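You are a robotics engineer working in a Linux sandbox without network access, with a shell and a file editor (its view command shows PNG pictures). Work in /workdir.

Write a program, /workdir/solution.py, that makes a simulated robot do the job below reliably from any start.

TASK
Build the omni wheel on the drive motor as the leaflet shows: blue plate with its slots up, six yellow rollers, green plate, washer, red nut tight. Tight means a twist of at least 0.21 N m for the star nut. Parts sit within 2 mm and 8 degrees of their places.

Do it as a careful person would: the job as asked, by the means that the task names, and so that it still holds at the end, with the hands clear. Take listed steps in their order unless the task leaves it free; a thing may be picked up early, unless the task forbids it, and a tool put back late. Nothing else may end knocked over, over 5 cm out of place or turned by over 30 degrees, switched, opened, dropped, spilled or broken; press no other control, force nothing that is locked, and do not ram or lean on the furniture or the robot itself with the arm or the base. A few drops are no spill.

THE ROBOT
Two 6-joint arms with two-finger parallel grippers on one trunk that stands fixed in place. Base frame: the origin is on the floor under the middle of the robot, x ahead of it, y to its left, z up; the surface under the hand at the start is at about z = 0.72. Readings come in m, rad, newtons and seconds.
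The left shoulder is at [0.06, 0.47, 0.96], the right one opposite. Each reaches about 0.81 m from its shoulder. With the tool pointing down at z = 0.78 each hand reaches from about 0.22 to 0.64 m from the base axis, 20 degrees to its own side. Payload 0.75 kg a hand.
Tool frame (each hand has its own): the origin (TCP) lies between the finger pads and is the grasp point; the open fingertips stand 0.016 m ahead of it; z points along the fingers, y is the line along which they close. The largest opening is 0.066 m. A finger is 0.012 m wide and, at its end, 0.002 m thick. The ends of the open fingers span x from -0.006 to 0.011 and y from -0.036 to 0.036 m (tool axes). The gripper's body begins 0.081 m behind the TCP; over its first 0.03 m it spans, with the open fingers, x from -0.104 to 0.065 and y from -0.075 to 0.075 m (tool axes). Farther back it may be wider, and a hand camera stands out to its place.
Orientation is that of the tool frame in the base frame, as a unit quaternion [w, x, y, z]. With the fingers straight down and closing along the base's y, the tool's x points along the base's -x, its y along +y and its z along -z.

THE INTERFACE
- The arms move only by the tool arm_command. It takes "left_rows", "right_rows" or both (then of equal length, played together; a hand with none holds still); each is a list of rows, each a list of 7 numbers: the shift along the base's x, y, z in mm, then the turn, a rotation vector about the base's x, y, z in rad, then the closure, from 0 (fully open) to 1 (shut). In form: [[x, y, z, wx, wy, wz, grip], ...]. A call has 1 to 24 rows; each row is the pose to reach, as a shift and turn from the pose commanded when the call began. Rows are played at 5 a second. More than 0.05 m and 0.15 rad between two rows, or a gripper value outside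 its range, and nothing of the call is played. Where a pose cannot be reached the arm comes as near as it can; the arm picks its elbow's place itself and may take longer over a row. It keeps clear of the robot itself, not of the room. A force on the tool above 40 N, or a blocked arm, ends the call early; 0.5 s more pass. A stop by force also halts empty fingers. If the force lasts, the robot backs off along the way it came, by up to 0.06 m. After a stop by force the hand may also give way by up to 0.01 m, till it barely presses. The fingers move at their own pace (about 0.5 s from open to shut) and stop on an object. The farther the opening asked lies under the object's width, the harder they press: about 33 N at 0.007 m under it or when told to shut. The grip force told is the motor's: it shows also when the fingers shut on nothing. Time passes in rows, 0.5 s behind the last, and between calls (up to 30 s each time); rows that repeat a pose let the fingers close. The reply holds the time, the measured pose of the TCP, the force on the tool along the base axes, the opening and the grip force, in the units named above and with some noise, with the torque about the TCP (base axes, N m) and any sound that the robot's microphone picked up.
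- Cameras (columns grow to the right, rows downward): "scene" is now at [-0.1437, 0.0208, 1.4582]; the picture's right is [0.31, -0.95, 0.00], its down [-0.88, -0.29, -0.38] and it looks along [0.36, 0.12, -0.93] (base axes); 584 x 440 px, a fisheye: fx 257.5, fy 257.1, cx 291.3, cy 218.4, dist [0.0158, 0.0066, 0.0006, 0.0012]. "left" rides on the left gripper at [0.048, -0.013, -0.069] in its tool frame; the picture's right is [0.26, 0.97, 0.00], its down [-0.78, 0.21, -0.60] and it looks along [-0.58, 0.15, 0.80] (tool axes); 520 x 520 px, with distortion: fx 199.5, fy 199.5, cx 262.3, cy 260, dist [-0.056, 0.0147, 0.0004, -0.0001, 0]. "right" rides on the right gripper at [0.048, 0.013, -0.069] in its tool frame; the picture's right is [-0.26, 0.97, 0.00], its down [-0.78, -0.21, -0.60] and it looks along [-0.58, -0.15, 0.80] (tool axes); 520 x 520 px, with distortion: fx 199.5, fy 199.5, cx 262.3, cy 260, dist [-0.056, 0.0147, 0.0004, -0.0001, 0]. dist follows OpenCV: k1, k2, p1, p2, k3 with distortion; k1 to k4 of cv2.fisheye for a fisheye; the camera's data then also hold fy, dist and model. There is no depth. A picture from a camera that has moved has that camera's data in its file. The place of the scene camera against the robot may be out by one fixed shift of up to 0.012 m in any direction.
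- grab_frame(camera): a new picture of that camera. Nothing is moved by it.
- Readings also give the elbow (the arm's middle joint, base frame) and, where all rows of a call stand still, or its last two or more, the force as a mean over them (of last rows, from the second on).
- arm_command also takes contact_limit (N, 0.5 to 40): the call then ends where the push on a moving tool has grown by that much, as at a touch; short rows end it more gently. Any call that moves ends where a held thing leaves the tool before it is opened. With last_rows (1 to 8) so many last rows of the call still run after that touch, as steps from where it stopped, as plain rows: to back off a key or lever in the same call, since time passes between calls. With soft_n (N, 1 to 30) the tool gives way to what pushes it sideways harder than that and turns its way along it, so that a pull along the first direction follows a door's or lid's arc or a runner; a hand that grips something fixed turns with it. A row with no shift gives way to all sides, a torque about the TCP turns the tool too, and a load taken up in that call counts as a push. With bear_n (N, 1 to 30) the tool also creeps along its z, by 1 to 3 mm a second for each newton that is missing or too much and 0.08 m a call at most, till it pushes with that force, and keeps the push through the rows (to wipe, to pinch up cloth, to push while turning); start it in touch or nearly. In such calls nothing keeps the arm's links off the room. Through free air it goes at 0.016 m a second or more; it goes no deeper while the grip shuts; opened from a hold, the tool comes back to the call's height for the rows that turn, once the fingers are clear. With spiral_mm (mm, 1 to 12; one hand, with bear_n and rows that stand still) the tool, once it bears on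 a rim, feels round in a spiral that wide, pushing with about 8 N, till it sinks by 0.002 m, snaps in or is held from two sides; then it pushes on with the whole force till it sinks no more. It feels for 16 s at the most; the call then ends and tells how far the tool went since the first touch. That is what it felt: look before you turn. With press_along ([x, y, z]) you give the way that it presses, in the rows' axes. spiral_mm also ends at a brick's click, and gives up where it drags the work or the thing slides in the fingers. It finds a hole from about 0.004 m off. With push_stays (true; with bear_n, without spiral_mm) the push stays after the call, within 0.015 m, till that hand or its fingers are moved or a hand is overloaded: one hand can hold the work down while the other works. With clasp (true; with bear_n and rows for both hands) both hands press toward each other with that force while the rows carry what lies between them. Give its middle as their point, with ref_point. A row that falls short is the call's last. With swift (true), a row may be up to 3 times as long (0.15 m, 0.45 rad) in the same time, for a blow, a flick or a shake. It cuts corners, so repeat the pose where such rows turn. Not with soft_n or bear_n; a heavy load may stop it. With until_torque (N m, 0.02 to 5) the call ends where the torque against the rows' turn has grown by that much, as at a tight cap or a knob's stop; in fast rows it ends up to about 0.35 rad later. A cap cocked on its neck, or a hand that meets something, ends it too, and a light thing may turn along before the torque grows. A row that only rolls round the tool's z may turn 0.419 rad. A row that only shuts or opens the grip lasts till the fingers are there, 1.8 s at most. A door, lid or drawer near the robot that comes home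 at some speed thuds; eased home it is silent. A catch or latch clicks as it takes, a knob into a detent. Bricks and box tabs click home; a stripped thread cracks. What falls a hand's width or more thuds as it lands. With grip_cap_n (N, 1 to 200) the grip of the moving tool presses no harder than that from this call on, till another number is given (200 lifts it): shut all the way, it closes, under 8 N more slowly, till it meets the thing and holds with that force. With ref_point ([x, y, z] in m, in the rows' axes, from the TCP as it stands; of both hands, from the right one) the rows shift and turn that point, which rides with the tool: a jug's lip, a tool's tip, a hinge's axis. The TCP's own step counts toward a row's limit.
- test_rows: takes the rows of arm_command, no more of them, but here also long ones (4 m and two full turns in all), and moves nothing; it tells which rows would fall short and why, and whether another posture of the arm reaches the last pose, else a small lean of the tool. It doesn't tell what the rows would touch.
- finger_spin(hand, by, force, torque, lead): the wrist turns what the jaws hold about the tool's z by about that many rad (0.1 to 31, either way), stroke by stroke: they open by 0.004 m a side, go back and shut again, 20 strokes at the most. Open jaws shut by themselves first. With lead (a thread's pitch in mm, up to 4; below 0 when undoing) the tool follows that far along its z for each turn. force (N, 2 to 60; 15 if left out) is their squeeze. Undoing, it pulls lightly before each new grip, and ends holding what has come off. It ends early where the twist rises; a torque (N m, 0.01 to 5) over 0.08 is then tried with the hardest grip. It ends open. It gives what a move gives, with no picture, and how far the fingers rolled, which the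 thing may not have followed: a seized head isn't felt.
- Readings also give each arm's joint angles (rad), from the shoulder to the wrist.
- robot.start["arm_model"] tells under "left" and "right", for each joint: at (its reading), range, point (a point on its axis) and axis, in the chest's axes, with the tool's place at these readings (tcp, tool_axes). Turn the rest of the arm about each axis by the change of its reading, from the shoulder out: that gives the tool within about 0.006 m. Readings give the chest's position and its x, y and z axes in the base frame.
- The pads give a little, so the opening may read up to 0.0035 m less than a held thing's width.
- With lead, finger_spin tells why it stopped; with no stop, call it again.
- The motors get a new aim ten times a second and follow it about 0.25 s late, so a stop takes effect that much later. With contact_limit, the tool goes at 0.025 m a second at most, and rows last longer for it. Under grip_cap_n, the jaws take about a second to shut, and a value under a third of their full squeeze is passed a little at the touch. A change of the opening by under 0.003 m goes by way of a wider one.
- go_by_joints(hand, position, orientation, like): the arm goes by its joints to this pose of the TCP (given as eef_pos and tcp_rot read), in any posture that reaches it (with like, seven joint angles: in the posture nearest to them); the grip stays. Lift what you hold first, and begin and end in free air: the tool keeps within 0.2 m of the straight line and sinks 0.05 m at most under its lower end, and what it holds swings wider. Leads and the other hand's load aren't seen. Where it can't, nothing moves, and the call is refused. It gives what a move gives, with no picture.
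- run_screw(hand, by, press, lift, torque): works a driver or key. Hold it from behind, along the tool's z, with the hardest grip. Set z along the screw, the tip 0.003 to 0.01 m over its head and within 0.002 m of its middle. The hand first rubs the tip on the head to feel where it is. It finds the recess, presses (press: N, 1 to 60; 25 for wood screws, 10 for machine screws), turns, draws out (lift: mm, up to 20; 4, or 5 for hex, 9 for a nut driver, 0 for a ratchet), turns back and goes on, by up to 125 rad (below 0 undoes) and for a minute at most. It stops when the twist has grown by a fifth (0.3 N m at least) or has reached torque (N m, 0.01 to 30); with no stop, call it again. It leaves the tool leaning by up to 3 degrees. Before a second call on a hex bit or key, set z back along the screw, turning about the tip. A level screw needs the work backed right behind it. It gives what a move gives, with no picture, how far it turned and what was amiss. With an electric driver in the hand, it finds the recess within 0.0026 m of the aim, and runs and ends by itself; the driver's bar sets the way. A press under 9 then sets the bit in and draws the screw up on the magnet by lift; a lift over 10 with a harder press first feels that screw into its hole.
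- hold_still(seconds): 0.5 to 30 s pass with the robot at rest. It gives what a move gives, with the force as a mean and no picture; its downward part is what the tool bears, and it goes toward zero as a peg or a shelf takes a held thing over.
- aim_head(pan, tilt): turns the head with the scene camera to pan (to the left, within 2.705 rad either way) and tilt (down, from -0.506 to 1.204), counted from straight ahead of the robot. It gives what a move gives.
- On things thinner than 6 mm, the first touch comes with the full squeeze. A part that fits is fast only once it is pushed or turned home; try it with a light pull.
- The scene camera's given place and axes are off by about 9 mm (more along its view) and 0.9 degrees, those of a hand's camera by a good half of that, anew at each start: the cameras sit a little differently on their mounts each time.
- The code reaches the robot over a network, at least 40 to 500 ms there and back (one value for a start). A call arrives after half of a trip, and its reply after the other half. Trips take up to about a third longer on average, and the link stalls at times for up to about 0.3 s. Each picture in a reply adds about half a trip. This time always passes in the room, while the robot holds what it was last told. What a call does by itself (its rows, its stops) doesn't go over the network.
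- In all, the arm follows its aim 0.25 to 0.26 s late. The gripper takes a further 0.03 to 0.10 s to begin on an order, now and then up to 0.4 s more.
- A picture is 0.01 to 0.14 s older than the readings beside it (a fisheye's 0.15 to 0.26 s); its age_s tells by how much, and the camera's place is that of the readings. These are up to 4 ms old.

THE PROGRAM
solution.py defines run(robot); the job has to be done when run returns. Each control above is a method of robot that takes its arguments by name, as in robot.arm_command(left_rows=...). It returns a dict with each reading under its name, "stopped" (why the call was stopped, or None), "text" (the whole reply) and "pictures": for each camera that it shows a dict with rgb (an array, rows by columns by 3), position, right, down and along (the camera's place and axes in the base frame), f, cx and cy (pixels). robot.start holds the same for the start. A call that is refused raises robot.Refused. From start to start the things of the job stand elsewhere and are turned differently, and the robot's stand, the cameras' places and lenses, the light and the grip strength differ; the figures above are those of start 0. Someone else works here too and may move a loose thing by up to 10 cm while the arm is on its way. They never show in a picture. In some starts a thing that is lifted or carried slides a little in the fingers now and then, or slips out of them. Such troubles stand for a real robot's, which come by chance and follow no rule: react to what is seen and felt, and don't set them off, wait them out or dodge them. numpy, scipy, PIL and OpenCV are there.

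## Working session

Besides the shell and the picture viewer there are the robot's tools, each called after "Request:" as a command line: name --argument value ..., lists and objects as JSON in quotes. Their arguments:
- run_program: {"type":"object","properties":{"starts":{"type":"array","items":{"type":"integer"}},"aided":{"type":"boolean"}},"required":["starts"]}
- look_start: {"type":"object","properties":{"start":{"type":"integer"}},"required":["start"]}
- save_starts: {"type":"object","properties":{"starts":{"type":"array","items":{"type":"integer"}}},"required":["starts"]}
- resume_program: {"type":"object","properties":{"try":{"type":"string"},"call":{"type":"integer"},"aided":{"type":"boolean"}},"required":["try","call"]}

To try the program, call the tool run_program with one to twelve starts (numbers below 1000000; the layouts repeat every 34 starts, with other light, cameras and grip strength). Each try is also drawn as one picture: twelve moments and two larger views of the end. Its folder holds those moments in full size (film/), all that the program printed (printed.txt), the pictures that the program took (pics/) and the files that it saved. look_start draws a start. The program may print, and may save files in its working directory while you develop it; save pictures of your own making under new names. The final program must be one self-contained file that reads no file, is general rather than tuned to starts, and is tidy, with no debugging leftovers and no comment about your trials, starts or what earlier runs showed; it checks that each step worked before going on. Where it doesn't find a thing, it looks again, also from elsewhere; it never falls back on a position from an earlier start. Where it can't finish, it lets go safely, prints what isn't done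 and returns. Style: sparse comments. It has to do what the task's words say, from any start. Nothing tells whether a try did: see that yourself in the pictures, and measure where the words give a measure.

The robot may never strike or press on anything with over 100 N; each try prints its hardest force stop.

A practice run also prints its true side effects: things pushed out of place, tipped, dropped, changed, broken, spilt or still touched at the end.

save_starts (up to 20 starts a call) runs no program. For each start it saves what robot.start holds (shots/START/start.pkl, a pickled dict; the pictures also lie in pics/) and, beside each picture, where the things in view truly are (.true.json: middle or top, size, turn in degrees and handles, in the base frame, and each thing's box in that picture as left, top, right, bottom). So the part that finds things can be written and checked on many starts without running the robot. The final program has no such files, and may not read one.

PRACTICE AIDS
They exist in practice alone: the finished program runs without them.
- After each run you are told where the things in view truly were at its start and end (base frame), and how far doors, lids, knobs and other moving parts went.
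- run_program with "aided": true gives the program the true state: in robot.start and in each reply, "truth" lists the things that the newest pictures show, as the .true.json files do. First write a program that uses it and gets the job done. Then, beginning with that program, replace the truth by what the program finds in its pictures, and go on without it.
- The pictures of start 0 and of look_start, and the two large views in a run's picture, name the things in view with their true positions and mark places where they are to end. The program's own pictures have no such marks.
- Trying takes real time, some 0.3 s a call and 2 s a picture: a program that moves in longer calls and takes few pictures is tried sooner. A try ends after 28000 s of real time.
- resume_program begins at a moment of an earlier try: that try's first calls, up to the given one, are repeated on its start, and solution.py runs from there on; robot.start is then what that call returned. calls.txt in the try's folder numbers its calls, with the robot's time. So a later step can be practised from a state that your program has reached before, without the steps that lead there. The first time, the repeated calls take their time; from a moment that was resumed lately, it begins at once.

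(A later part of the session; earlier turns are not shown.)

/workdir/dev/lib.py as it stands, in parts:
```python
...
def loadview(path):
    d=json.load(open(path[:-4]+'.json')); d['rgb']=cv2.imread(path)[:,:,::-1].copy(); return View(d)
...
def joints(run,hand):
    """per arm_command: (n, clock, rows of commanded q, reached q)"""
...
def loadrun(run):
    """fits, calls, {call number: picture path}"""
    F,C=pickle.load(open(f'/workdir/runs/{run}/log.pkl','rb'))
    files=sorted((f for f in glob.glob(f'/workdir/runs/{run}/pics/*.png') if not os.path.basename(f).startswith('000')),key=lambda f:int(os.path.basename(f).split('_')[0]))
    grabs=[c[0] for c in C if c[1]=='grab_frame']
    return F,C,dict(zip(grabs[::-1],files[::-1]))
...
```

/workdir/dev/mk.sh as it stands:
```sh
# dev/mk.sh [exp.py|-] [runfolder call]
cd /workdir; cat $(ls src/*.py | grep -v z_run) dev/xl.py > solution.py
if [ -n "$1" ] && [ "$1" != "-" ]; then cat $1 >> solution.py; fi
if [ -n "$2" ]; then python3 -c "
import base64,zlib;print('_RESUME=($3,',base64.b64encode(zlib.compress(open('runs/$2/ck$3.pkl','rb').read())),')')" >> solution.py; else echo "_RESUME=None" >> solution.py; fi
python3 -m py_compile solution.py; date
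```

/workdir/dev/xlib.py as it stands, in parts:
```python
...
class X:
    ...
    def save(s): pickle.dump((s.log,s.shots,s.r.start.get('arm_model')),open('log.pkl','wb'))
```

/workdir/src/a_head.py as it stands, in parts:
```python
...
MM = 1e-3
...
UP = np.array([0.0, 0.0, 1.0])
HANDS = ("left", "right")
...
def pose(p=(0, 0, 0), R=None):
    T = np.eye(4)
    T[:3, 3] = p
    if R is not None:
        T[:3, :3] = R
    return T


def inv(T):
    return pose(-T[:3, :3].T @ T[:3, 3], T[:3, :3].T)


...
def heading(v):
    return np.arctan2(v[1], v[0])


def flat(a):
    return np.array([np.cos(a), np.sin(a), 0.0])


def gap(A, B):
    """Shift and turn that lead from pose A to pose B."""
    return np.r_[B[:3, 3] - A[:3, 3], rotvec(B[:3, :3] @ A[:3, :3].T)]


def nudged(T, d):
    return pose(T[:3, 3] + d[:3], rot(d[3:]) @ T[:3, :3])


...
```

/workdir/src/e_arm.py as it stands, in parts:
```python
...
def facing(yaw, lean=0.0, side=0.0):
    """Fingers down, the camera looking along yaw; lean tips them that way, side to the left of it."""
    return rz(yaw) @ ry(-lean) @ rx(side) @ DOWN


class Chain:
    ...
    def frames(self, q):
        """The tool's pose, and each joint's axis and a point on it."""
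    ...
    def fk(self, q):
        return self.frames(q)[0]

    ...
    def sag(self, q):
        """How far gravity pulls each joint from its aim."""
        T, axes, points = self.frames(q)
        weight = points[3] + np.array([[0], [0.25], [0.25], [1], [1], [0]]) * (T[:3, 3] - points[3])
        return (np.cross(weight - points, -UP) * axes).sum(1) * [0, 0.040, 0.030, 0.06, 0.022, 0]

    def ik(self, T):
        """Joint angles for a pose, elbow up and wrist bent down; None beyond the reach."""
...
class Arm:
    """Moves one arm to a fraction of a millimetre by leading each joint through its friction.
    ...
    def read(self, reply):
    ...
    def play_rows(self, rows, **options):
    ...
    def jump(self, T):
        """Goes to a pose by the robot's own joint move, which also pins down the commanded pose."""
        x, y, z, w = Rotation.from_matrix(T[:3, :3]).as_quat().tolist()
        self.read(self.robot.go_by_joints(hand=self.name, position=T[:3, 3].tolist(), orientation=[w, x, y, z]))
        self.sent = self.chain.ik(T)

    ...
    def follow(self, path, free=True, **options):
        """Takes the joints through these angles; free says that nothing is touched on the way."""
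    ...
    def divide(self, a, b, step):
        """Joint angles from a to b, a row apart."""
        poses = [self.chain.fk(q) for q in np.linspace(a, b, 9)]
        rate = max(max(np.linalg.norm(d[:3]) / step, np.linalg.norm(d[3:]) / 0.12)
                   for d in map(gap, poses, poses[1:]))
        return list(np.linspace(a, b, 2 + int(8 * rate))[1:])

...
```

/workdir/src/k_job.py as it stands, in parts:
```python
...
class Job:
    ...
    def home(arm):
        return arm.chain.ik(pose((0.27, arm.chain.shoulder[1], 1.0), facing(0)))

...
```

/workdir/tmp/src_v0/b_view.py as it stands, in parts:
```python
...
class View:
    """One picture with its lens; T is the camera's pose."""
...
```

```bash
cd /workdir && cat > tmp/t.py <<'E'
exec(open('dev/lib.py').read())
for run,lo,hi in (('013_start0',16,40),('013_start18',29,49)):
    a,O=joints(run,'right'); last=None; print(run)
    for n,t,A,q,rows,rep in O:
        if lo<=n<=hi:
            f=lambda v:' '.join('%6.1f'%x for x in v*1e3)
            print(n,'R' if rows[:,3:6].any() else 'T',len(rows),'%5.1f'%t,'daim',f(A[-1]-last[0]),'| dq',f(q-last[1]),'| slack',f(A[-1]-q+a.chain.sag(q)))
        last=(A[-1],q)
E
python3 tmp/t.py
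```

```text
013_start0
16 R 14  36.0 daim  145.4  112.6   83.6 -336.7 -117.8 1832.1 | dq  133.0   83.8   86.5 -321.9 -122.6 1809.2 | slack    8.3   14.8    1.9   -6.7    5.2   14.0
18 R 6  38.4 daim    3.0   46.8  -22.9  -15.3  -39.0   33.3 | dq    3.0   48.7  -12.7  -16.6  -32.5   38.1 | slack    8.3   13.0   -8.6   -5.4   -1.3    9.2
19 T 4  39.8 daim    1.3   17.0   -0.2   -4.6  -15.4    8.7 | dq    1.3   19.3   -2.2   -4.4  -13.7    9.8 | slack    8.3   10.7   -6.6   -5.7   -3.1    8.1
21 T 3  41.4 daim  -11.2  -11.4   27.8   -5.2  -18.4   -3.0 | dq    0.3    0.8   12.7   -5.6  -19.7    0.1 | slack   -3.2   -1.6    8.4   -5.3   -1.7    4.9
22 T 3  42.7 daim    6.0   26.5  -12.8   -4.0  -11.2   12.1 | dq   -0.6   14.2    0.8   -4.6  -13.8    8.2 | slack    3.4   10.7   -5.3   -4.7    0.9    8.8
23 T 2  43.9 daim    0.0    0.0    0.0    0.0    0.0    0.0 | dq    0.6    0.5   -0.1   -6.9    2.0    7.5 | slack    2.7   10.2   -5.2    2.2   -1.1    1.3
24 R 6  45.7 daim   -0.4 -106.8   -5.4   22.4   79.9  -41.1 | dq    0.4  -80.8   -1.5   21.6   77.8  -33.7 | slack    2.0  -15.7   -8.5    3.2    0.9   -6.0
26 R 19  51.8 daim  -13.1  265.2 -753.9  377.6  190.8 -1986.0 | dq  -15.1  240.2 -745.5  371.0  196.4 -1985.2 | slack    4.0   13.9  -14.8    7.0   -3.2   -6.8
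28 R 5  54.0 daim  -11.8   21.3   25.4   -1.7  -30.0   12.6 | dq   -1.3   23.1    5.0    4.7  -30.2    3.6 | slack   -6.5   12.2    5.6    0.6   -3.0    2.2
29 T 3  55.2 daim   -2.6    5.1   11.3    1.2  -16.3   -3.4 | dq   -1.1    4.6   10.2   -1.4  -16.8    0.4 | slack   -8.0   12.6    6.6    3.2   -2.5   -1.6
31 T 3  57.0 daim   -0.5    2.6   19.9    0.5  -22.4   -1.3 | dq   -0.3    4.0   18.0   -0.2  -22.0    1.3 | slack   -8.2   11.2    8.5    3.9   -2.9   -4.2
32 T 2  58.0 daim   -0.7   -2.1    3.2    0.3   -1.1   -0.8 | dq   -0.7   -0.1    5.0    0.9   -2.0   -0.6 | slack   -8.2    9.1    6.7    3.2   -2.0   -4.4
33 T 3  59.3 daim   -0.3    6.4    7.4    0.3  -13.8   -0.8 | dq   -0.1    4.9   -0.3    1.0  -10.0   -0.5 | slack   -8.4   10.6   14.3    2.6   -5.7   -4.7
34 T 2  60.3 daim   -0.4   -5.9    5.0    0.1    1.0   -0.4 | dq   -0.2   -0.2    6.5    0.7   -4.0   -0.4 | slack   -8.6    4.9   12.7    2.0   -0.7   -4.8
35 T 4  61.7 daim    7.5   12.4   23.9   -2.0  -36.4    7.2 | dq    0.4    3.6   26.2    1.1  -37.4    0.6 | slack   -1.5   13.6   10.4   -1.2    0.3    1.8
36 T 5  63.3 daim   -7.1   18.0    7.3    3.1  -25.0   -9.1 | dq   -0.0   16.6    6.0    0.1  -21.5   -0.5 | slack   -8.5   15.0   11.6    1.9   -3.2   -6.7
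37 T 2  64.3 daim   -0.8   -1.1    4.1    0.3   -3.0   -1.0 | dq    0.0   -0.8    1.5    0.0   -1.4   -0.0 | slack   -9.3   14.7   14.3    2.2   -4.8   -7.7
38 T 2  65.4 daim   -0.8   -1.6    4.5    0.3   -2.9   -1.0 | dq   -0.2    0.2    0.2    0.3   -1.6   -1.0 | slack   -9.8   12.9   18.6    2.3   -6.1   -7.8
39 T 2  67.4 daim    0.0    0.0    0.0    0.0    0.0    0.0 | dq    0.2   -0.4   -0.3    1.2    2.7   -0.2 | slack  -10.0   13.4   18.8    1.0   -8.8   -7.5
40 R 8  69.6 daim    8.1  -88.2 -105.7   -3.1  140.7   15.5 | dq   -0.4  -57.4  -76.2   -0.2  128.9    0.7 | slack   -1.4  -17.5  -10.4   -1.9    3.0    7.3
013_start18
29 R 13  59.6 daim  -44.0  340.6 -897.6  335.0  446.6 -1297.2 | dq  -38.8  312.2 -882.3  336.8  446.5 -1301.5 | slack   -5.8   19.0  -22.1   -0.4    1.0   -5.2
31 R 4  62.2 daim   -2.1  -37.1   80.9    8.6  -86.3   -5.8 | dq   -0.5   -2.0   49.6    2.0  -78.4   -4.9 | slack   -7.4  -16.1    9.2    6.1   -6.8   -6.0
32 T 3  63.6 daim   -2.0    0.4   22.2    1.0  -22.6   -3.0 | dq   -2.1   -2.1   24.6    1.2  -25.2   -3.4 | slack   -7.3  -13.7    6.7    6.0   -4.2   -5.7
34 R 7  67.8 daim  -15.1 -109.1  255.2   65.7 -256.7  -58.8 | dq  -16.9 -127.7  252.5   70.0 -252.7  -60.6 | slack   -5.5    4.1    9.3    1.1   -7.7   -3.9
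35 T 2  69.1 daim   -0.0    3.9    1.8    0.5   -5.7   -0.8 | dq   -0.8    0.4    1.0    2.9   -5.3   -2.3 | slack   -4.7    7.6   10.1   -1.4   -8.1   -2.4
37 T 3  71.3 daim   12.2    5.1   13.5   -4.8  -19.6   12.7 | dq    0.2    0.4   18.4   -2.2  -21.0    1.4 | slack    7.3   12.2    5.0   -4.0   -6.7    8.9
38 T 3  72.7 daim    1.4    4.9    7.9    0.4  -12.8    0.1 | dq    3.0    6.6    2.5   -0.9  -10.7    1.2 | slack    5.6   10.5   10.4   -2.7   -8.8    7.8
39 T 2  74.0 daim  -13.4    0.4   -9.8    6.2   10.7  -15.6 | dq   -1.5    0.3    0.0    3.7    5.2   -3.8 | slack   -6.3   10.6    0.6   -0.2   -3.4   -4.0
40 R 7  76.2 daim   13.7  -18.8   -6.8   -9.9   24.6    5.8 | dq    3.0  -18.9  -13.2  -13.7   24.2    6.7 | slack    4.4   10.7    7.1    3.7   -3.0   -4.9
41 T 3  77.7 daim  -14.0    7.3    7.3    8.4  -13.2  -19.3 | dq   -2.3    3.7   11.7    5.6  -13.8  -14.9 | slack   -7.4   14.2    2.6    6.4   -2.3   -9.2
42 T 3  79.1 daim   -0.1    5.3   10.7    1.5  -16.0   -2.3 | dq   -0.4    7.7   10.2    2.3  -17.3   -1.4 | slack   -7.1   11.9    3.1    5.6   -1.0  -10.1
43 T 2  80.3 daim   12.3    3.3   -3.7   -6.5   -0.9   15.5 | dq   -0.3    3.3    0.6   -4.0   -1.7    3.9 | slack    5.4   11.9   -1.2    3.2   -0.1    1.4
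44 T 2  81.6 daim    1.8   -1.9    4.5   -0.7   -2.7    1.9 | dq    0.3    0.7   -0.6    1.2   -1.4   -0.1 | slack    6.9    9.3    3.9    1.3   -1.4    3.4
45 R 7  83.8 daim   -7.0  -11.9  -24.0    3.5   38.9   -2.0 | dq    0.8  -17.3  -19.6    3.8   36.4    6.6 | slack   -0.9   14.7   -0.3    0.9    1.0   -5.1
46 T 3  85.2 daim   -7.3    7.5    8.8    5.1  -15.4  -11.2 | dq   -3.6    6.9    9.1    6.7  -13.9  -10.0 | slack   -4.6   15.3   -0.7   -0.7   -0.5   -6.3
47 T 3  86.7 daim   13.6    5.0    8.3   -5.8  -14.6   15.1 | dq    0.6    7.1    4.2   -2.9  -14.1    2.7 | slack    8.4   13.2    3.4   -3.6   -1.1    6.0
48 T 2  87.9 daim    1.6   -0.1   11.5    0.2  -11.6    0.4 | dq    3.2   -1.2   13.1   -0.2  -12.0    2.1 | slack    6.7   14.3    1.7   -3.2   -0.7    4.3
49 T 2  89.1 daim  -14.2    0.2   -0.4    7.4    1.6  -17.8 | dq   -0.6    1.2    1.0    3.7   -0.5   -4.5 | slack   -6.9   13.2    0.4    0.5    1.4   -9.0
```

```bash
cd /workdir && cat > tmp/t.py <<'E'
exec(open('dev/lib.py').read())
for run in ('013_start0','013_start18'):
    a,O=joints(run,'right'); F,C,P=loadrun(run); print(run)
    f=lambda v:' '.join('%6.1f'%x for x in v*1e3)
    for n,name,k,rep in C:
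        if name=='arm_command' and 'right_rows' in k: a.read(rep); q=a.q.copy(); last=rep
        if name=='grab_frame' and k['camera']=='right':
            v=loadview(P[n]); qp=a.chain.ik(v.T@inv(a.mount)); j=json.load(open(P[n][:-4]+'.json'))
            raw=np.array(last['right_joint angles'])[[0,1,3,4,5,6]]*a.chain.signs
            print(n,'pic-read',f(qp-q),'| fused-raw',f(q-raw),'| tcp',f(gap(a.chain.fk(q),a.chain.fk(qp))),j.get('age_s'))
print(rep.keys()); print([ (k,v) for k,v in C[7][3].items() if k!='truth']); print(j)
print(a.mount, mmdeg if 0 else '')
E
python3 tmp/t.py
```

```text
013_start0
8 pic-read   -1.2   -1.5    3.3   -0.8   -4.0   -2.4 | fused-raw   -0.3   -0.1    0.8    1.2   -0.8    0.5 | tcp    0.7   -0.5   -0.1    0.8   -2.5    1.1 0.025
10 pic-read   -2.1   -2.2    5.3    1.2   -3.0   -5.6 | fused-raw    0.7    0.1    0.1   -0.0    0.1    0.5 | tcp    0.5   -1.0   -0.3    0.7   -0.5    2.6 0.035
12 pic-read    0.9   -1.2    2.8   -3.1   -0.1    3.3 | fused-raw    0.4   -0.5   -1.0   -0.3   -0.2   -0.1 | tcp   -0.3   -0.4   -0.1   -1.7   -1.6   -1.4 0.032
14 pic-read   -0.3   -2.5    4.1   -0.4   -1.5   -2.1 | fused-raw   -0.5    0.7   -2.1    0.3   -0.8    0.5 | tcp   -0.4   -0.7    0.1   -0.4   -0.2    2.0 0.051
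17 pic-read    0.9    1.5   -1.4   -1.4    0.6    1.1 | fused-raw    0.7   -0.9   -0.0   -0.4   -0.9    0.2 | tcp    0.0    0.3   -0.3   -1.0   -0.7    0.5 0.028
20 pic-read    1.0    1.7   -1.8   -0.4    0.1   -0.3 | fused-raw   -0.1   -0.9   -1.0   -0.3   -0.0    0.1 | tcp   -0.1    0.6   -0.4   -0.3   -0.2    1.6 0.03
25 pic-read    0.3    0.8   -1.2   -0.2    0.9   -0.7 | fused-raw    0.6    0.8   -1.0   -0.8    1.2    0.1 | tcp    0.0    0.2   -0.0   -0.6    0.1    0.8 0.046
27 pic-read   -1.3   -2.0    3.8    3.6   -5.6   -3.6 | fused-raw    0.5   -0.1    0.5    0.1    0.7    0.9 | tcp    0.4    0.2    0.3    4.6   -0.5    1.5 0.03
30 pic-read   -0.9   -3.5    8.1    0.6   -6.1   -2.4 | fused-raw    0.1   -0.4   -0.3   -0.6    0.6   -0.1 | tcp    0.1   -0.7   -0.3    1.1   -1.1    1.0 0.054
42 pic-read   -1.3   -4.8   10.1   -0.2   -6.0   -2.8 | fused-raw   -1.1    0.1   -0.3    0.1   -0.6    0.3 | tcp    0.2   -1.2   -0.3   -0.1   -1.3    1.2 0.022
013_start18
8 pic-read    0.3    0.3    3.7   -1.5   -6.3    0.7 | fused-raw    0.3   -0.1   -1.0   -0.1    0.0    0.4 | tcp    0.3    0.2   -1.2    1.0   -2.5   -0.2 0.094
10 pic-read    0.1    1.4   -1.9    1.8   -4.3   -1.7 | fused-raw   -0.1   -1.1    0.3   -0.7    0.5    1.5 | tcp    0.6    1.1   -0.0    4.6   -2.5    0.8 0.1
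12 pic-read    1.1   -1.1    1.3   -3.0    1.4    5.0 | fused-raw    0.2    1.0   -0.4   -0.4   -1.3    0.0 | tcp   -0.3   -0.3    0.4   -1.1   -1.8   -3.5 0.099
14 pic-read    0.2   -0.7    2.1   -3.0   -2.3   -0.1 | fused-raw    1.6   -0.6    0.6   -0.4   -0.2    0.9 | tcp    0.2   -0.4   -0.2   -1.1   -2.6    1.8 0.102
17 pic-read    1.6    0.4    3.9   -4.2   -5.5    7.9 | fused-raw   -0.4   -1.5    0.1   -0.7   -0.2   -0.2 | tcp   -0.5    0.0   -1.0    1.4   -2.6   -2.1 0.091
19 pic-read    0.5    0.1    0.3   -1.4    1.0    2.7 | fused-raw    0.2   -0.2   -1.1   -0.6    0.1   -0.6 | tcp   -0.2   -0.2   -0.1   -1.1   -0.3   -1.5 0.089
22 pic-read    2.8   -0.2    1.2   -2.3    0.5    3.5 | fused-raw   -0.9    0.4   -0.9    0.7    0.1    0.9 | tcp   -1.0    0.4   -0.1   -1.3   -0.8    0.8 0.089
28 pic-read    0.8   -1.6    1.4   -0.2    1.5    1.9 | fused-raw    0.4    0.2   -1.3   -0.2    0.5   -0.5 | tcp   -0.5   -0.2    0.4   -0.8    0.3   -1.3 0.096
30 pic-read   -0.2    0.2   -2.2   -1.5   -2.7    0.1 | fused-raw   -0.4   -0.6   -0.6   -0.3   -0.1   -0.0 | tcp    0.9    0.5    0.7    2.6   -4.1   -0.2 0.088
33 pic-read   -0.0    0.1    0.8   -1.8   -3.4    0.3 | fused-raw    1.0   -0.6   -0.3    0.8   -0.6    0.7 | tcp    0.6    0.1   -0.2    0.8   -2.9   -0.1 0.104
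36 pic-read    0.2   -0.8    1.6   -3.0   -3.2    1.5 | fused-raw    0.3   -0.9    0.2    0.8   -0.6    0.8 | tcp    0.4   -0.1    0.1    0.1   -3.3   -0.6 0.093
dict_keys(['stopped', 'text', 'clock', 'left_eef_pos', 'left_tcp_rot', 'left_wrist_force', 'left_ft_torque', 'left_opening', 'left_grip_force', 'left_joint angles', 'left_elbow', 'right_eef_pos', 'right_tcp_rot', 'right_wrist_force', 'right_ft_torque', 'right_opening', 'right_grip_force', 'right_joint angles', 'right_elbow', "right joints allow a turn about the tool's z of", 'chest position', 'chest axes', 'head pan, tilt', 'truth'])
[('stopped', None), ('text', 'taken'), ('taken', '')]
{'position': [0.4091, -0.0485, 0.9019], 'right': [-0.7598, 0.6447, 0.0834], 'down': [0.387, 0.3457, 0.8548], 'along': [0.5223, 0.6818, -0.5122], 'f': 199.5, 'cx': 262.3, 'cy': 260.0, 'fy': 199.5, 'dist': [-0.056, 0.0147, 0.0004, -0.0001, 0], 'model': 'radial', 'age_s': 0.093}
[[-0.2583 -0.7752 -0.5765  0.048 ]
 [ 0.9661 -0.2088 -0.152   0.0132]
 [-0.0025 -0.5962  0.8028 -0.0684]
 [ 0.      0.      0.      1.    ]] 
```

```bash
cd /workdir && cat > tmp/t.py <<'E'
exec(open('dev/lib.py').read())
class R: pass
for h in HANDS:
    M=[]
    for s in range(34):
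        r=R(); r.start=pickle.load(open(f'shots/{s}/start.pkl','rb')); a=Arm(r,h); M.append(a.mount)
    G=np.array([gap(M[0],m) for m in M])*1e3; print(h,G.mean(0),G.std(0)); 
    print(nudged(M[0],G.mean(0)/1e3))
print(r.start['right_tcp_rot'],r.start['right_eef_pos'],r.start['right_joint angles'],r.start['right_elbow'])
print(r.start['arm_model']['right'])
# residuals of readings against each other
for run in ('013_start0','013_start18'):
    a,O=joints(run,'right'); res=[]
    for n,t,A,q,rows,rep in O:
        told = pose(rep["right_eef_pos"], Rotation.from_quat(np.roll(rep["right_tcp_rot"], -1)).as_matrix())
        raw=np.array(rep['right_joint angles'])[[0,1,3,4,5,6]]*a.chain.signs
        res.append(np.r_[gap(a.chain.fk(q),told),q-raw,a.chain.frames(q)[2][2]-rep['right_elbow']])
    res=np.array(res)*1e3; print(res.mean(0).round(2)); print(res.std(0).round(2))
print(rep['text'])
E
python3 tmp/t.py
```

```text
left [ 0.4165 -0.0639  0.1272 -0.4333 -0.2725  0.5509] [0.6137 0.2892 0.3775 0.956  0.995  1.1093]
[[ 0.2568 -0.7755 -0.5768  0.0478]
 [ 0.9665  0.2061  0.1532 -0.0127]
 [ 0.0001 -0.5968  0.8024 -0.0692]
 [ 0.      0.      0.      1.    ]]
right [ 0.5644 -0.0047 -0.2542  0.1282 -0.0421 -0.5007] [0.4458 0.4057 0.2066 1.1155 0.8664 1.0568]
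[[-0.2564 -0.7755 -0.5769  0.0477]
 [ 0.9666 -0.206  -0.1527  0.0127]
 [-0.0003 -0.5967  0.8024 -0.0683]
 [ 0.      0.      0.      1.    ]]
[-0.009, -0.001, 1.0, -0.003] [0.3657, -0.3475, 1.0306] [0.38, -0.082, 0.0, 1.765, 0.002, 1.478, 0.377] [0.094, -0.4592, 1.2619]
{'at': [0.37961, -0.08238, 0.0, 1.76435, 0.00244, 1.47777, 0.37682], 'range': [[-3.05433, 3.05433], [-1.81514, 1.22173], [0.0, 0.0], [0.03491, 3.10669], [-3.05433, 3.05433], [-1.8326, 2.19911], [-3.05433, 3.05433]], 'point': [[0.06, -0.47, -0.048], [0.06, -0.47, 0.0], [0.06, -0.47, 0.0], [0.0922, -0.4571, 0.3039], [0.2768, -0.3835, 0.2817], [0.3691, -0.3466, 0.2706], [0.3672, -0.3471, 0.1658]], 'axis': [[0.0, 0.0, 1.0], [-0.3706, 0.9288, 0.0], [0.0, 0.0, 0.0], [-0.3706, 0.9288, 0.0], [0.923, 0.3683, -0.1111], [-0.3704, 0.9289, 0.0024], [-0.0179, -0.0046, -0.9998]], 'slides': [False, False, False, False, False, False, False], 'tcp': [0.3656, -0.3476, 0.0708], 'tool_axes': [[-0.9999, -0.0018, 0.0171], [-0.0019, 1.0, -0.0046], [-0.0171, -0.0046, -0.9998]]}
[ 0.    0.   -0.   -0.01 -0.14 -0.13 -0.3  -0.2  -0.25 -0.01 -0.25  0.32 -0.59 -0.21 -0.14]
[0.03 0.03 0.01 0.56 0.55 0.28 0.63 0.55 0.64 0.72 0.62 0.5  1.22 1.2  1.59]
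[-0.    0.01 -0.   -0.1  -0.2  -0.26  0.16 -0.14 -0.26 -0.   -0.14  0.43  0.37 -0.08 -0.02]
[0.03 0.03 0.01 0.57 0.46 0.3  0.59 0.71 0.59 0.67 0.57 0.57 1.61 1.53 1.48]
clock: 89.1
left_eef_pos: [0.2678, 0.4706, 1.001]
left_tcp_rot: [0.002, -0.001, 1.0, 0.001]
left_wrist_force: [-0.4, 0.8, -0.4]
left_ft_torque: [-0.01, 0.0, 0.04]
left_opening: 0.0662
left_grip_force: 0.1
left_joint angles: [-0.002, -0.49, 0.0, 2.236, -0.002, 1.391, 0.002]
left_elbow: [-0.0298, 0.4714, 1.2523]
right_eef_pos: [0.4499, 0.0074, 0.8469]
right_tcp_rot: [0.174, -0.52, 0.831, 0.097]
right_wrist_force: [-1.0, -1.6, 1.3]
right_ft_torque: [0.01, -0.04, -0.08]
right_opening: 0.0442
right_grip_force: 31.7
right_joint angles: [0.86, 0.796, 0.0, 1.103, 0.106, 0.853, -0.314]
right_elbow: [0.2279, -0.2783, 1.1262]
right joints allow a turn about the tool's z of: [3.316, -2.618]
chest position: [-0.0001, -0.0001, 0.9599]
chest axes: [[1.0, 0.0, 0.0], [0.0, 1.0, 0.0], [0.0, 0.0, 1.0]]
head pan, tilt: [0.0, 0.901]
```

```bash
cd /workdir && cat > tmp/t.py <<'E'
exec(open('dev/lib.py').read())
class R: pass
for h in HANDS:
    M=[];D=[]
    for s in range(34):
        r=R(); r.start=pickle.load(open(f'shots/{s}/start.pkl','rb')); a=Arm(r,h); m=r.start['arm_model'][h]
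        q=np.array(m['at'])[[0,1,3,4,5,6]]*a.chain.signs
        T=pose(np.array(m['tcp'])+r.start['chest position'],np.array(m['tool_axes']).T)
        M.append(inv(a.chain.fk(q))@View(r.start['pictures'][h]).T); D.append(np.r_[gap(a.chain.fk(q),T),a.q-q,np.array(r.start[h+'_eef_pos'])-a.chain.fk(q)[:3,3]])
    G=np.array([gap(M[0],m) for m in M])*1e3; print(h,G.mean(0),G.std(0)); D=np.array(D)*1e3; print(D.mean(0).round(2));print(D.std(0).round(2))
    print(G[:8].round(1))
E
python3 tmp/t.py
```

```text
left [ 0.5521 -0.1027  0.0196 -0.0276  0.7411  0.0872] [0.5953 0.3164 0.3763 0.924  0.8798 1.0143]
[ 0.07  0.    0.01  0.03 -0.8   0.78 -0.12 -0.01 -0.11  0.59  0.07 -0.27  0.05  0.03  0.03]
[0.04 0.04 0.03 0.07 0.08 0.07 0.32 0.37 0.53 0.54 0.43 0.53 0.13 0.15 0.16]
[[ 0.   0.   0.   0.   0.   0. ]
 [ 0.5  0.  -0.1  1.8  1.2  1.1]
 [ 0.3 -0.4 -0.1 -1.  -1.2  0.4]
 [-0.  -0.2 -0.  -0.2  1.1  1.1]
 [ 0.1  0.3  0.2  0.1  0.6  1.7]
 [ 1.4 -0.7  0.3  1.4 -1.   0.4]
 [ 0.7 -0.5 -0.1  1.4  0.7 -0.5]
 [ 0.7 -0.   0.   0.3  0.  -1.1]]
right [ 0.5875  0.0955 -0.0942 -0.0037  0.7718  0.0723] [0.4426 0.4261 0.1951 0.9352 0.8555 0.9827]
[ 0.07 -0.    0.   -0.01 -0.8  -0.77  0.08 -0.03  0.01 -0.4  -0.25  0.17  0.06 -0.    0.  ]
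[0.04 0.05 0.04 0.09 0.07 0.07 0.35 0.45 0.48 0.48 0.54 0.47 0.1  0.19 0.13]
[[ 0.   0.   0.   0.   0.   0. ]
 [ 0.5  0.3 -0.2  1.8  1.6  1. ]
 [ 0.8 -0.2 -0.  -0.9 -0.9  0.1]
 [ 0.  -0.4 -0.  -0.5  1.1  1.3]
 [-0.2  0.3  0.2  0.4  0.6  1.3]
 [ 1.1 -0.4  0.   0.7 -0.5  0.3]
 [ 1.3  0.2 -0.4  1.6  0.5 -0.4]
 [ 1.1  0.7  0.1 -0.1  0.1 -1.3]]
```

```bash
cd /workdir && sed -n 1,52p dev/exp008.py | head -60; python3 - <<'E'
import pickle
sh,x=pickle.load(open('/workdir/runs/008_start5/log.pkl','rb')); print(len(sh),sh[0].keys()); print({k:(v if k not in('pic','truth') else '') for k,v in sh[3].items()})
E
```

```text
def main(robot):
    T=truth(robot.start['truth']); A=Arm(robot,'right'); B=Arm(robot,'left'); rng=np.random.default_rng(1)
    for a in (A,B):
        a.jump(a.chain.fk(a.q+[0,-0.15,0.12,0,0.03,0])); a.swing(a.chain.ik(pose([0.27,a.chain.shoulder[1],1.0],facing(0))))
    robot.aim_head(pan=0,tilt=0.9); r=robot.grab_frame(camera='scene'); T=truth(r['truth']); _SHOTS.append(dict(cam='scene',tag='scene',pic=r['pictures']['scene'],truth=r['truth']))
    l=T['wheel leaflet'][0]; S=pose([*l['centre'][:2],0.72],rz((l['yaw']+90)*DEG)); M=S@pose([-0.085,-0.287,0])
    blocks=room_blocks(S)+[drum(M,20,0,130,0.025),box(S,(-900,-900,-100),(900,900,30),0.015)]
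    for b in blocks[:3]: b.margin+=0.012
    tool=hand_points(0.066)
    def go(a,G):
        q=a.chain.ik(G)
        if a.chain.ease(q)<0 or clearance(arm_points(a.chain,q,tool),blocks)<0: return False
        w=route(a.chain,a.q,q,tool,blocks)
        if w is None: L('no route'); return False
        P=[];p=a.q
        for x in w: P+=a.divide(p,x,0.035) if np.abs(p-x).max()>1e-3 else []; p=x
        a.follow(P,rest=False); return True
    def views(a,name,p,specs):
        az=heading(p-a.chain.shoulder); n=0
        for roll,lean,side,d,off in specs:
            for k in range(12):
                R=facing(az,lean+0.08*(k//2),side*(1-k/14))@rz(roll); G=pose(p-R@[off,0,d+0.008*(k%2)+0.003*k],R)
                if go(a,G): shot(robot,a,name); n+=1; break
        L(name,a.name,n,a.reply['clock'])
    a=A; P=np.array([0.35,-0.15,0.92]); go(a,pose(P,facing(heading(P-a.chain.shoulder),0.35))); q0=a.sent.copy(); D=[]
    def rec(mode,rows): a.send(rows); D.append(np.r_[mode,a.reply['clock'],rows[-1],a.q])
    sg=np.array([1,1,-1,1,1,1.]); w=np.array([6,12,9,13,4,4])*1e-3
    x=q0+sg*0.03; rec(-1,[x]*4)
    for mode,st in enumerate((1.3e-3,4e-3,12e-3)):
        for i in range(12): x=x+sg*st*(1+0.3*rng.uniform(-1,1,6)); rec(mode,[x]*3)
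    for i in range(4): rec(3,[x]*3)
    rec(-1,a.divide(x,q0,0.03)+[q0])
    for mode,n in((4,1),(5,6)):
        for i in range(12):
            s=(-1)**i; e=q0+s*(w+0.005)*sg; rec(mode,list(np.linspace(a.sent,e,n+1)[1:])+[e]*4)
    np.save('D.npy',np.array(D))
    go(a,pose([0.33,-0.3,0.83],facing(0.5,0.0)))
    for o in(0.066,0.05,0.036,0.022,0.01,0.0): a.jaws(o); a.send([a.sent]*3); shot(robot,a,'fing')
    a.jaws(0.066)
    sp=[(0,0.0,0,0.07,0.0),(0,0.45,0,0.07,0.0),(1.2,0.15,0.2,0.07,0.01),(-1.4,0.15,-0.2,0.07,0.01),(0.2,-0.4,0,0.07,0.02)]
    for name in('slotted plate','thick washer','cover plate','star nut'):
        p=np.array(T[name][0]['centre']); views(A,name,p,sp[:3] if name[0:2]=='sl' else sp)
    ms=[(0,0.3,0,0.07,0.0),(0,0.7,0,0.06,0.0),(1.2,0.4,0.2,0.07,0.01),(-1.4,0.4,-0.2,0.07,0.01),(0.,0.8,0.4,0.06,0.02),(0.,0.8,-0.4,0.06,0.02)]
    views(A,'motor',M[:3,3]+[0,0,0.11],ms)
    R=sorted((np.array(t['centre']) for t in T['wheel roller']),key=lambda p:p[1])
    views(A,'wheel roller',R[0],sp)
    go(A,pose([0.27,-0.47,1.0],facing(0)))
    views(B,'motor',M[:3,3]+[0,0,0.11],ms)
    for p in R[-2:]: views(B,'wheel roller',p,sp[:4])
    views(B,'slotted plate',np.array(T['slotted plate'][0]['centre']),sp[:3])
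    go(B,pose([0.33,0.3,0.83],facing(-0.5,0.0)))
    for o in(0.066,0.04,0.02,0.0): B.jaws(o); B.send([B.sent]*3); shot(robot,B,'fing')
48 dict_keys(['cam', 'tag', 'pic', 'truth'])
{'cam': 'right', 'tag': 'fing', 'pic': '', 'truth': '', 'T': array([[-0.8710208 , -0.49124368,  0.00155624,  0.32850838],
       [-0.4911891 ,  0.870867  , -0.01799814, -0.30476356],
       [ 0.00748619, -0.01644117, -0.99983681,  0.82947207],
       [ 0.        ,  0.        ,  0.        ,  1.        ]]), 'q': array([ 0.562,  0.169,  2.208, -0.023,  0.773,  0.065]), 'sent': array([ 0.55914955,  0.16358787,  2.20139404, -0.02202792,  0.77268655,
        0.06834646]), 'opening': 0.036, 'read': {'stopped': None, 'clock': 134.0, 'left_eef_pos': [0.2675, 0.4694, 0.9962], 'left_tcp_rot': [-0.008, -0.001, 1.0, 0.001], 'left_wrist_force': [-0.8, 0.3, 0.2], 'left_mean force': [-0.11, 0.26, 0.06], 'left_ft_torque': [-0.03, 0.02, 0.01], 'left_opening': 0.0661, 'left_grip_force': 0.0, 'left_joint angles': [0.005, -0.473, 0.0, 2.239, -0.002, 1.393, 0.005], 'left_elbow': [-0.0207, 0.468, 1.2549], 'right_eef_pos': [0.3287, -0.3047, 0.8296], 'right_tcp_rot': [0.0, -0.253, 0.967, -0.008], 'right_wrist_force': [0.0, 0.0, 1.2], 'right_mean force': [0.81, 0.65, 0.85], 'right_ft_torque': [-0.05, 0.04, 0.09], 'right_opening': 0.036, 'right_grip_force': 0.0, 'right_joint angles': [0.562, 0.169, 0.0, 2.208, -0.023, 0.773, 0.065], 'right_elbow': [0.1533, -0.4128, 1.2452], "right joints allow a turn about the tool's z of": [2.967, -3.142], 'chest position': [0.0001, -0.0, 0.96], 'chest axes': [[1.0, 0.0, 0.0], [0.0, 1.0, 0.0], [0.0, 0.0, 1.0]], 'head pan, tilt': [-0.002, 0.901]}}
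```

```bash
cd /workdir && cat > tmp/t.py <<'E'
exec(open('dev/lib.py').read())
from scipy.optimize import least_squares
class R: pass
for s in (5,7,20,28):
    sh,_=pickle.load(open(f'runs/008_start{s}/log.pkl','rb'))
    r=R(); r.start=pickle.load(open(f'shots/{s}/start.pkl','rb'))
    for h in HANDS:
        a=Arm(r,h); P=[(a.chain.fk(a.q),View(r.start['pictures'][h]).T)]
        for o in sh:
            if o['cam']==h: a.read(o['read']); P.append((a.chain.fk(a.q),View(o['pic']).T))
        def res(x,useG):
            G=nudged(np.eye(4),x[6:]*useG); M=nudged(a.mount,x[:6])
            return np.concatenate([gap(G@T@M,C)*[1,1,1,.2,.2,.2] for T,C in P])*1e3
        for useG in (0,1):
            f=least_squares(lambda x:np.r_[res(x,useG),x],np.zeros(12)); e=res(f.x,useG).reshape(-1,6)*[1,1,1,5,5,5]
            print(s,h,len(P),useG,'rms',e.std(0).round(2),'M',(nudged(a.mount,f.x[:6])[:3,3]*1e3).round(1),nudged(a.mount,f.x[:6])[:3,2].round(4),'G',(f.x[6:]*1e3).round(1))
E
python3 tmp/t.py
```

```text
5 left 19 0 rms [0.24 0.22 0.16 0.84 0.75 0.57] M [ 48.4 -13.2 -68.9] [-0.578   0.1529  0.8016] G [0. 0. 0. 0. 0. 0.]
5 left 19 1 rms [0.21 0.22 0.19 0.66 0.67 0.57] M [ 48.4 -13.  -68.9] [-0.5776  0.1527  0.8019] G [ 0.6 -0.5 -0.2 -0.2 -0.8  0.2]
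5 right 30 0 rms [0.4  0.35 0.21 0.8  0.55 0.6 ] M [ 48.3  12.7 -68.4] [-0.5776 -0.1535  0.8018] G [0. 0. 0. 0. 0. 0.]
5 right 30 1 rms [0.2  0.16 0.21 0.56 0.48 0.57] M [ 47.9  12.7 -69.4] [-0.5772 -0.153   0.8021] G [ 0.4 -0.4 -1.6 -0.3 -0.9 -0.3]
7 left 20 0 rms [0.17 0.22 0.14 0.69 0.79 0.44] M [ 48.  -12.8 -69.4] [-0.5772  0.1541  0.8019] G [0. 0. 0. 0. 0. 0.]
7 left 20 1 rms [0.15 0.14 0.14 0.56 0.65 0.46] M [ 47.8 -12.6 -69.5] [-0.5768  0.1537  0.8023] G [ 0.5  0.  -0.5  0.1 -1.   0.1]
7 right 30 0 rms [0.31 0.39 0.18 0.64 0.63 0.56] M [ 48.1  13.  -68.2] [-0.5775 -0.1522  0.8021] G [0. 0. 0. 0. 0. 0.]
7 right 30 1 rms [0.16 0.1  0.16 0.57 0.57 0.56] M [ 47.9  12.7 -69.2] [-0.5774 -0.1525  0.8021] G [-0.5  0.2 -1.2  0.1 -0.1  0.5]
20 left 19 0 rms [0.21 0.13 0.16 0.89 1.04 0.8 ] M [ 50.8 -13.4 -67.3] [-0.5772  0.1547  0.8018] G [0. 0. 0. 0. 0. 0.]
20 left 19 1 rms [0.14 0.11 0.12 0.51 0.94 0.82] M [ 50.4 -13.4 -67.2] [-0.5769  0.1539  0.8022] G [ 0.7  0.8 -0.5  0.7 -1.2  0.4]
20 right 34 0 rms [0.22 0.37 0.21 0.71 0.76 0.59] M [ 47.8  13.1 -68.2] [-0.5781 -0.1516  0.8018] G [0. 0. 0. 0. 0. 0.]
20 right 34 1 rms [0.13 0.17 0.16 0.68 0.59 0.6 ] M [ 47.9  12.6 -69.4] [-0.5778 -0.1519  0.8019] G [ 0.   1.3 -1.1  0.8 -0.1 -0. ]
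28 left 9 0 rms [0.21 0.23 0.18 0.66 0.81 0.73] M [ 47.9 -12.9 -69.3] [-0.5769  0.1524  0.8025] G [0. 0. 0. 0. 0. 0.]
28 left 9 1 rms [0.2  0.19 0.16 0.63 0.82 0.73] M [ 47.8 -12.7 -69.3] [-0.577   0.1523  0.8024] G [-0.2  0.2 -0.1  0.3 -0.   0.1]
28 right 32 0 rms [0.34 0.39 0.13 0.55 0.75 0.9 ] M [ 48.1  12.9 -68.3] [-0.577  -0.1527  0.8023] G [0. 0. 0. 0. 0. 0.]
28 right 32 1 rms [0.18 0.17 0.13 0.53 0.72 0.9 ] M [ 47.8  12.7 -69.3] [-0.5771 -0.1529  0.8022] G [-0.8  0.1 -1.   0.   0.3  0.2]
```

```bash
cd /workdir && cat > tmp/e.py <<'E'
def main(job):
    a=job.arms[1]; robot=job.robot
    for arm in job.arms:
        arm.jump(arm.chain.fk(arm.q + [0, -0.15, 0.12, 0, 0.03, 0])); arm.follow(arm.divide(arm.q, job.home(arm), 0.045))
    P=np.array([0.42,-0.0,0.90]); az=heading(P-a.chain.shoulder); a.follow(a.divide(a.q,a.chain.ik(pose(P,facing(az,0.33))),0.04))
    rad,tan=flat(az),flat(az+np.pi/2); D=[]
    def mv(tag,d,n=1):
        a.play_rows(np.outer(np.minimum(np.arange(1,n+2)/n,1),np.r_[d*MM,0,0,0])); p=np.array(a.reply['right_eef_pos'])*1e3
        D.append(np.r_[tag,a.reply['clock'],d@rad,d@tan,d[2],p@rad,p@tan,p[2],a.q])
    mv(0,tan*8-UP*8,3)
    for i in range(12): mv(1,tan*0.4)
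    for s in (-1,1,-1):
        mv(2,tan*s*5)
        for i in range(12): mv(2,tan*s*0.6)
    for s in (1,-1,1,-1,1,-1):
        mv(3,tan*s*9.5); mv(3,tan*0); mv(3,tan*s*0.5); mv(3,tan*s*0.5)
    for i in range(12): mv(4,-UP*0.5)
    for i in range(6): mv(5,-UP*3+tan*-0.4)
    for i in range(6): mv(6,tan*0)
    for i in range(8): mv(7,-UP*1-rad*0.3)
    np.save('D.npy',np.array(D))
E
sh dev/mk.sh tmp/e.py
```

```text
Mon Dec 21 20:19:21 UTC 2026
```

Request:
run_program --starts '[18,31]'

```text
start 18: the program ran to its end; ended at 143 s after 113 calls; force stops 0; side effects: none; picture: runs/014_start18/film.png
truly, at the start (base frame, m): slotted plate middle [0.384, -0.109, 0.742], turned -90.0 degrees; wheel roller middle [0.34, -0.002, 0.73], turned -163.0 degrees; wheel roller middle [0.32, 0.064, 0.73], turned 148.0 degrees; wheel roller middle [0.371, 0.322, 0.73], turned 155.0 degrees; wheel roller middle [0.384, 0.077, 0.73], turned -56.0 degrees; wheel roller middle [0.274, 0.116, 0.73], turned 67.0 degrees; wheel roller middle [0.271, 0.276, 0.73], turned -132.0 degrees; cover plate middle [0.535, -0.115, 0.728], turned 129.0 degrees; thick washer middle [0.369, -0.192, 0.741], turned -100.0 degrees; star nut middle [0.531, -0.26, 0.732], turned -68.0 degrees; plate holder middle [0.379, -0.138, 0.731], turned -100.0 degrees; wheel leaflet middle [0.54, 0.305, 0.853], turned -90.0 degrees; roller holder middle [0.355, 0.2, 0.726], turned -90.0 degrees
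truly, at the end (base frame, m): slotted plate middle [0.384, -0.109, 0.742], turned -90.0 degrees; wheel roller middle [0.34, -0.002, 0.73], turned -163.0 degrees; wheel roller middle [0.32, 0.064, 0.73], turned 148.0 degrees; wheel roller middle [0.371, 0.322, 0.73], turned 155.0 degrees; wheel roller middle [0.384, 0.077, 0.73], turned -56.0 degrees; wheel roller middle [0.274, 0.116, 0.73], turned 67.0 degrees; wheel roller middle [0.271, 0.276, 0.73], turned -132.0 degrees; cover plate middle [0.535, -0.115, 0.728], turned 129.0 degrees; thick washer middle [0.369, -0.192, 0.741], turned -100.0 degrees; star nut middle [0.531, -0.26, 0.732], turned -68.0 degrees; plate holder middle [0.379, -0.138, 0.731], turned -100.0 degrees; roller holder middle [0.355, 0.2, 0.726], turned -90.0 degrees; wheel leaflet middle [0.54, 0.305, 0.853], turned -90.0 degrees
real 137 sim 143 calls 113

start 31: the program ran to its end; ended at 116 s after 113 calls; force stops 0; side effects: none; picture: runs/014_start31/film.png
truly, at the start (base frame, m): slotted plate middle [0.351, -0.147, 0.742], turned -60.0 degrees; wheel roller middle [0.327, 0.29, 0.73], turned -86.0 degrees; wheel roller middle [0.386, 0.041, 0.73], turned -158.0 degrees; wheel roller middle [0.318, 0.03, 0.73], turned -131.0 degrees; wheel roller middle [0.375, 0.284, 0.73], turned -120.0 degrees; wheel roller middle [0.361, -0.018, 0.73], turned 15.0 degrees; wheel roller middle [0.471, -0.145, 0.731], turned -166.0 degrees; cover plate middle [0.544, -0.203, 0.728], turned -98.0 degrees; thick washer middle [0.381, -0.227, 0.741], turned -70.0 degrees; star nut middle [0.566, -0.346, 0.732], turned 82.0 degrees; plate holder middle [0.362, -0.175, 0.731], turned -70.0 degrees; roller holder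 middle [0.355, 0.15, 0.726], turned -90.0 degrees; wheel leaflet middle [0.541, 0.255, 0.853], turned -90.0 degrees
truly, at the end (base frame, m): slotted plate middle [0.351, -0.147, 0.742], turned -60.0 degrees; wheel roller middle [0.327, 0.29, 0.73], turned -86.0 degrees; wheel roller middle [0.386, 0.041, 0.73], turned -158.0 degrees; wheel roller middle [0.318, 0.03, 0.73], turned -131.0 degrees; wheel roller middle [0.375, 0.284, 0.73], turned -120.0 degrees; wheel roller middle [0.361, -0.018, 0.73], turned 15.0 degrees; wheel roller middle [0.471, -0.145, 0.731], turned -166.0 degrees; cover plate middle [0.544, -0.203, 0.728], turned -98.0 degrees; thick washer middle [0.381, -0.227, 0.741], turned -70.0 degrees; star nut middle [0.566, -0.346, 0.732], turned 82.0 degrees; roller holder middle [0.355, 0.15, 0.726], turned -90.0 degrees; plate holder middle [0.362, -0.175, 0.731], turned -70.0 degrees; wheel leaflet middle [0.541, 0.255, 0.853], turned -90.0 degrees
real 122 sim 116 calls 113
```

```bash
cd /workdir && cat > tmp/t.py <<'E'
import numpy as np, matplotlib
E
python3 -c "import matplotlib" 2>&1; cat > tmp/t.py <<'E'
import numpy as np
np.set_printoptions(precision=1,suppress=True,linewidth=250)
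for s in (18,31):
    D=np.load(f'runs/014_start{s}/D.npy'); d=np.diff(D[:,5:8],axis=0); c=D[1:,2:5]; tag=D[1:,0]; print(s)
    for t in range(1,8):
        i=np.flatnonzero(tag==t)
        for j in np.array_split(i,{2:3,3:2}.get(t,1)):
            if t<=3: print(t,'cmd',c[j,1]); print('  tan',d[j,1]); print('  rad/z sum',d[j,0].sum().round(1),d[j,2].sum().round(1))
            else: print(t,'cmd',c[j[0]],'\n  rad',d[j,0],'\n  tan',d[j,1],'\n  z  ',d[j,2])
E
python3 tmp/t.py
```

```text
Traceback (most recent call last):
  File "<string>", line 1, in <module>
    import matplotlib
ModuleNotFoundError: No module named 'matplotlib'
18
1 cmd [0.4 0.4 0.4 0.4 0.4 0.4 0.4 0.4 0.4 0.4 0.4 0.4]
  tan [0.  0.2 0.2 1.3 0.1 0.2 0.1 0.3 0.1 1.5 0.1 0.2]
  rad/z sum -1.1 -3.4
2 cmd [-5.  -0.6 -0.6 -0.6 -0.6 -0.6 -0.6 -0.6 -0.6 -0.6 -0.6 -0.6 -0.6]
  tan [ 0.1 -0.1  0.   0.  -0.1 -0.1 -1.1 -0.2 -1.6 -0.4 -0.3 -0.4 -1.5]
  rad/z sum 0.0 -1.8
2 cmd [5.  0.6 0.6 0.6 0.6 0.6 0.6 0.6 0.6 0.6 0.6 0.6 0.6]
  tan [-0.2 -0.1  0.1  0.1  1.3  0.2  0.6  1.   0.1  0.8  0.7  1.2  0.1]
  rad/z sum -0.4 -1.1
2 cmd [-5.  -0.6 -0.6 -0.6 -0.6 -0.6 -0.6 -0.6 -0.6 -0.6 -0.6 -0.6 -0.6]
  tan [ 0.2  0.1  0.1 -0.1 -0.6 -0.1 -0.8 -0.8 -0.4 -0.4 -1.1 -0.6 -0.8]
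  rad/z sum -0.2 -0.3
3 cmd [ 9.5  0.   0.5  0.5 -9.5  0.  -0.5 -0.5  9.5  0.   0.5  0.5]
  tan [ 1.8  0.1  1.   0.1 -2.8 -0.1 -0.1 -0.1  2.9  0.1  0.1  0.1]
  rad/z sum -0.2 -0.6
3 cmd [-9.5  0.  -0.5 -0.5  9.5  0.   0.5  0.5 -9.5  0.  -0.5 -0.5]
  tan [-2.7 -0.1 -0.1 -0.4  1.9  0.1  0.8  0.1 -2.  -0.1 -0.1 -0.9]
  rad/z sum -0.1 -0.5
4 cmd [ 0.   0.  -0.5] 
  rad [ 0.1 -0.   0.6 -0.1 -0.   0.3 -0.   0.4 -0.  -0.1  0.5 -0.1] 
  tan [-0.2 -0.1 -0.1 -0.2 -0.1 -0.  -0.1 -0.1 -0.1 -0.1 -0.1  0. ] 
  z   [ 0.  -0.1  0.  -0.1 -0.1  0.  -0.1 -0.2 -0.1 -0.2  0.  -0.4]
5 cmd [-0.  -0.4 -3. ] 
  rad [-0.4  0.6 -0.3 -0.9  0.8 -0. ] 
  tan [-0.3  0.1 -0.2 -0.  -0.  -0.1] 
  z   [-2.4  0.  -3.  -4.5 -1.5 -2.8]
6 cmd [0. 0. 0.] 
  rad [-0.1  0.  -0.1 -0.2 -0.2  0. ] 
  tan [-0.2 -0.2 -0.1  0.3 -0.1 -0.5] 
  z   [-0.4 -0.5 -0.3 -0.2 -0.3 -0.7]
7 cmd [-0.3 -0.  -1. ] 
  rad [ 0.2 -0.3 -0.2 -0.1 -0.5 -0.6 -0.1  0.1] 
  tan [-0.1  0.  -0.3  0.2 -0.4  0.1 -0.1 -0.1] 
  z   [-0.1 -1.1 -1.2 -0.9 -1.6 -0.8 -1.2 -0.2]
31
1 cmd [0.4 0.4 0.4 0.4 0.4 0.4 0.4 0.4 0.4 0.4 0.4 0.4]
  tan [ 0.1  0.1  0.1 -0.   0.1  0.2  0.1  0.1  1.5  0.1  0.1  0.5]
  rad/z sum 1.8 -0.7
2 cmd [-5.  -0.6 -0.6 -0.6 -0.6 -0.6 -0.6 -0.6 -0.6 -0.6 -0.6 -0.6 -0.6]
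  tan [ 0.3 -0.1  0.1 -0.1 -0.1 -0.1 -1.1 -0.1 -1.6 -0.5 -0.8 -0.7 -0.8]
  rad/z sum -0.5 -1.3
2 cmd [5.  0.6 0.6 0.6 0.6 0.6 0.6 0.6 0.6 0.6 0.6 0.6 0.6]
  tan [-0.1  0.1 -0.1  0.   0.6  0.6  1.   0.1  0.1  1.7  0.1  0.1  1.7]
  rad/z sum 0.0 -0.2
2 cmd [-5.  -0.6 -0.6 -0.6 -0.6 -0.6 -0.6 -0.6 -0.6 -0.6 -0.6 -0.6 -0.6]
  tan [ 0.1 -0.1  0.1  0.  -0.4 -0.4 -1.3 -0.4 -0.5 -0.8 -0.9 -0.6 -1.1]
  rad/z sum 0.2 -0.5
3 cmd [ 9.5  0.   0.5  0.5 -9.5  0.  -0.5 -0.5  9.5  0.   0.5  0.5]
  tan [ 2.8  0.1 -0.   0.2 -1.6 -0.1 -0.6 -0.1  2.5  0.1  0.8  0.1]
  rad/z sum -0.3 -0.7
3 cmd [-9.5  0.  -0.5 -0.5  9.5  0.   0.5  0.5 -9.5  0.  -0.5 -0.5]
  tan [-2.3 -0.1 -0.5 -0.1  1.3  0.1  0.9  0.1 -2.6 -0.1 -0.6 -0.1]
  rad/z sum -0.0 -0.1
4 cmd [ 0.   0.  -0.5] 
  rad [-0.   0.1 -0.   0.2  0.2  0.3 -0.   0.3  0.3 -0.1 -0.  -0.1] 
  tan [-0.1 -0.1 -0.1 -0.1  0.1 -0.  -0.1 -0.  -0.3 -0.1 -0.3 -0.1] 
  z   [ 0.  -0.1  0.   0.1 -0.2  0.  -0.1  0.  -0.2 -0.1 -1.  -0.1]
5 cmd [-0.  -0.4 -3. ] 
  rad [ 0.4  0.5  0.5 -0.3 -0.4 -0.5] 
  tan [-0.1 -0.1 -0.7 -0.1 -0.  -0.3] 
  z   [-1.2 -0.7 -2.9 -2.9 -3.1 -2.8]
6 cmd [0. 0. 0.] 
  rad [-0.2 -0.1 -0.1 -0.  -0.1  0.1] 
  tan [-0.1 -0.1 -0.5 -0.1 -0.1  0.2] 
  z   [-0.3 -0.2 -0.6 -0.3 -0.2 -0.3]
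7 cmd [-0.3 -0.  -1. ] 
  rad [-0.1  0.3 -0.7 -0.4  0.1  0.3 -1.3 -0.1] 
  tan [-0.1 -0.3  0.1 -0.2 -0.  -0.1  0.  -0.1] 
  z   [-0.3 -0.4 -2.3 -1.5 -0.1 -0.2 -2.1 -0.4]
```

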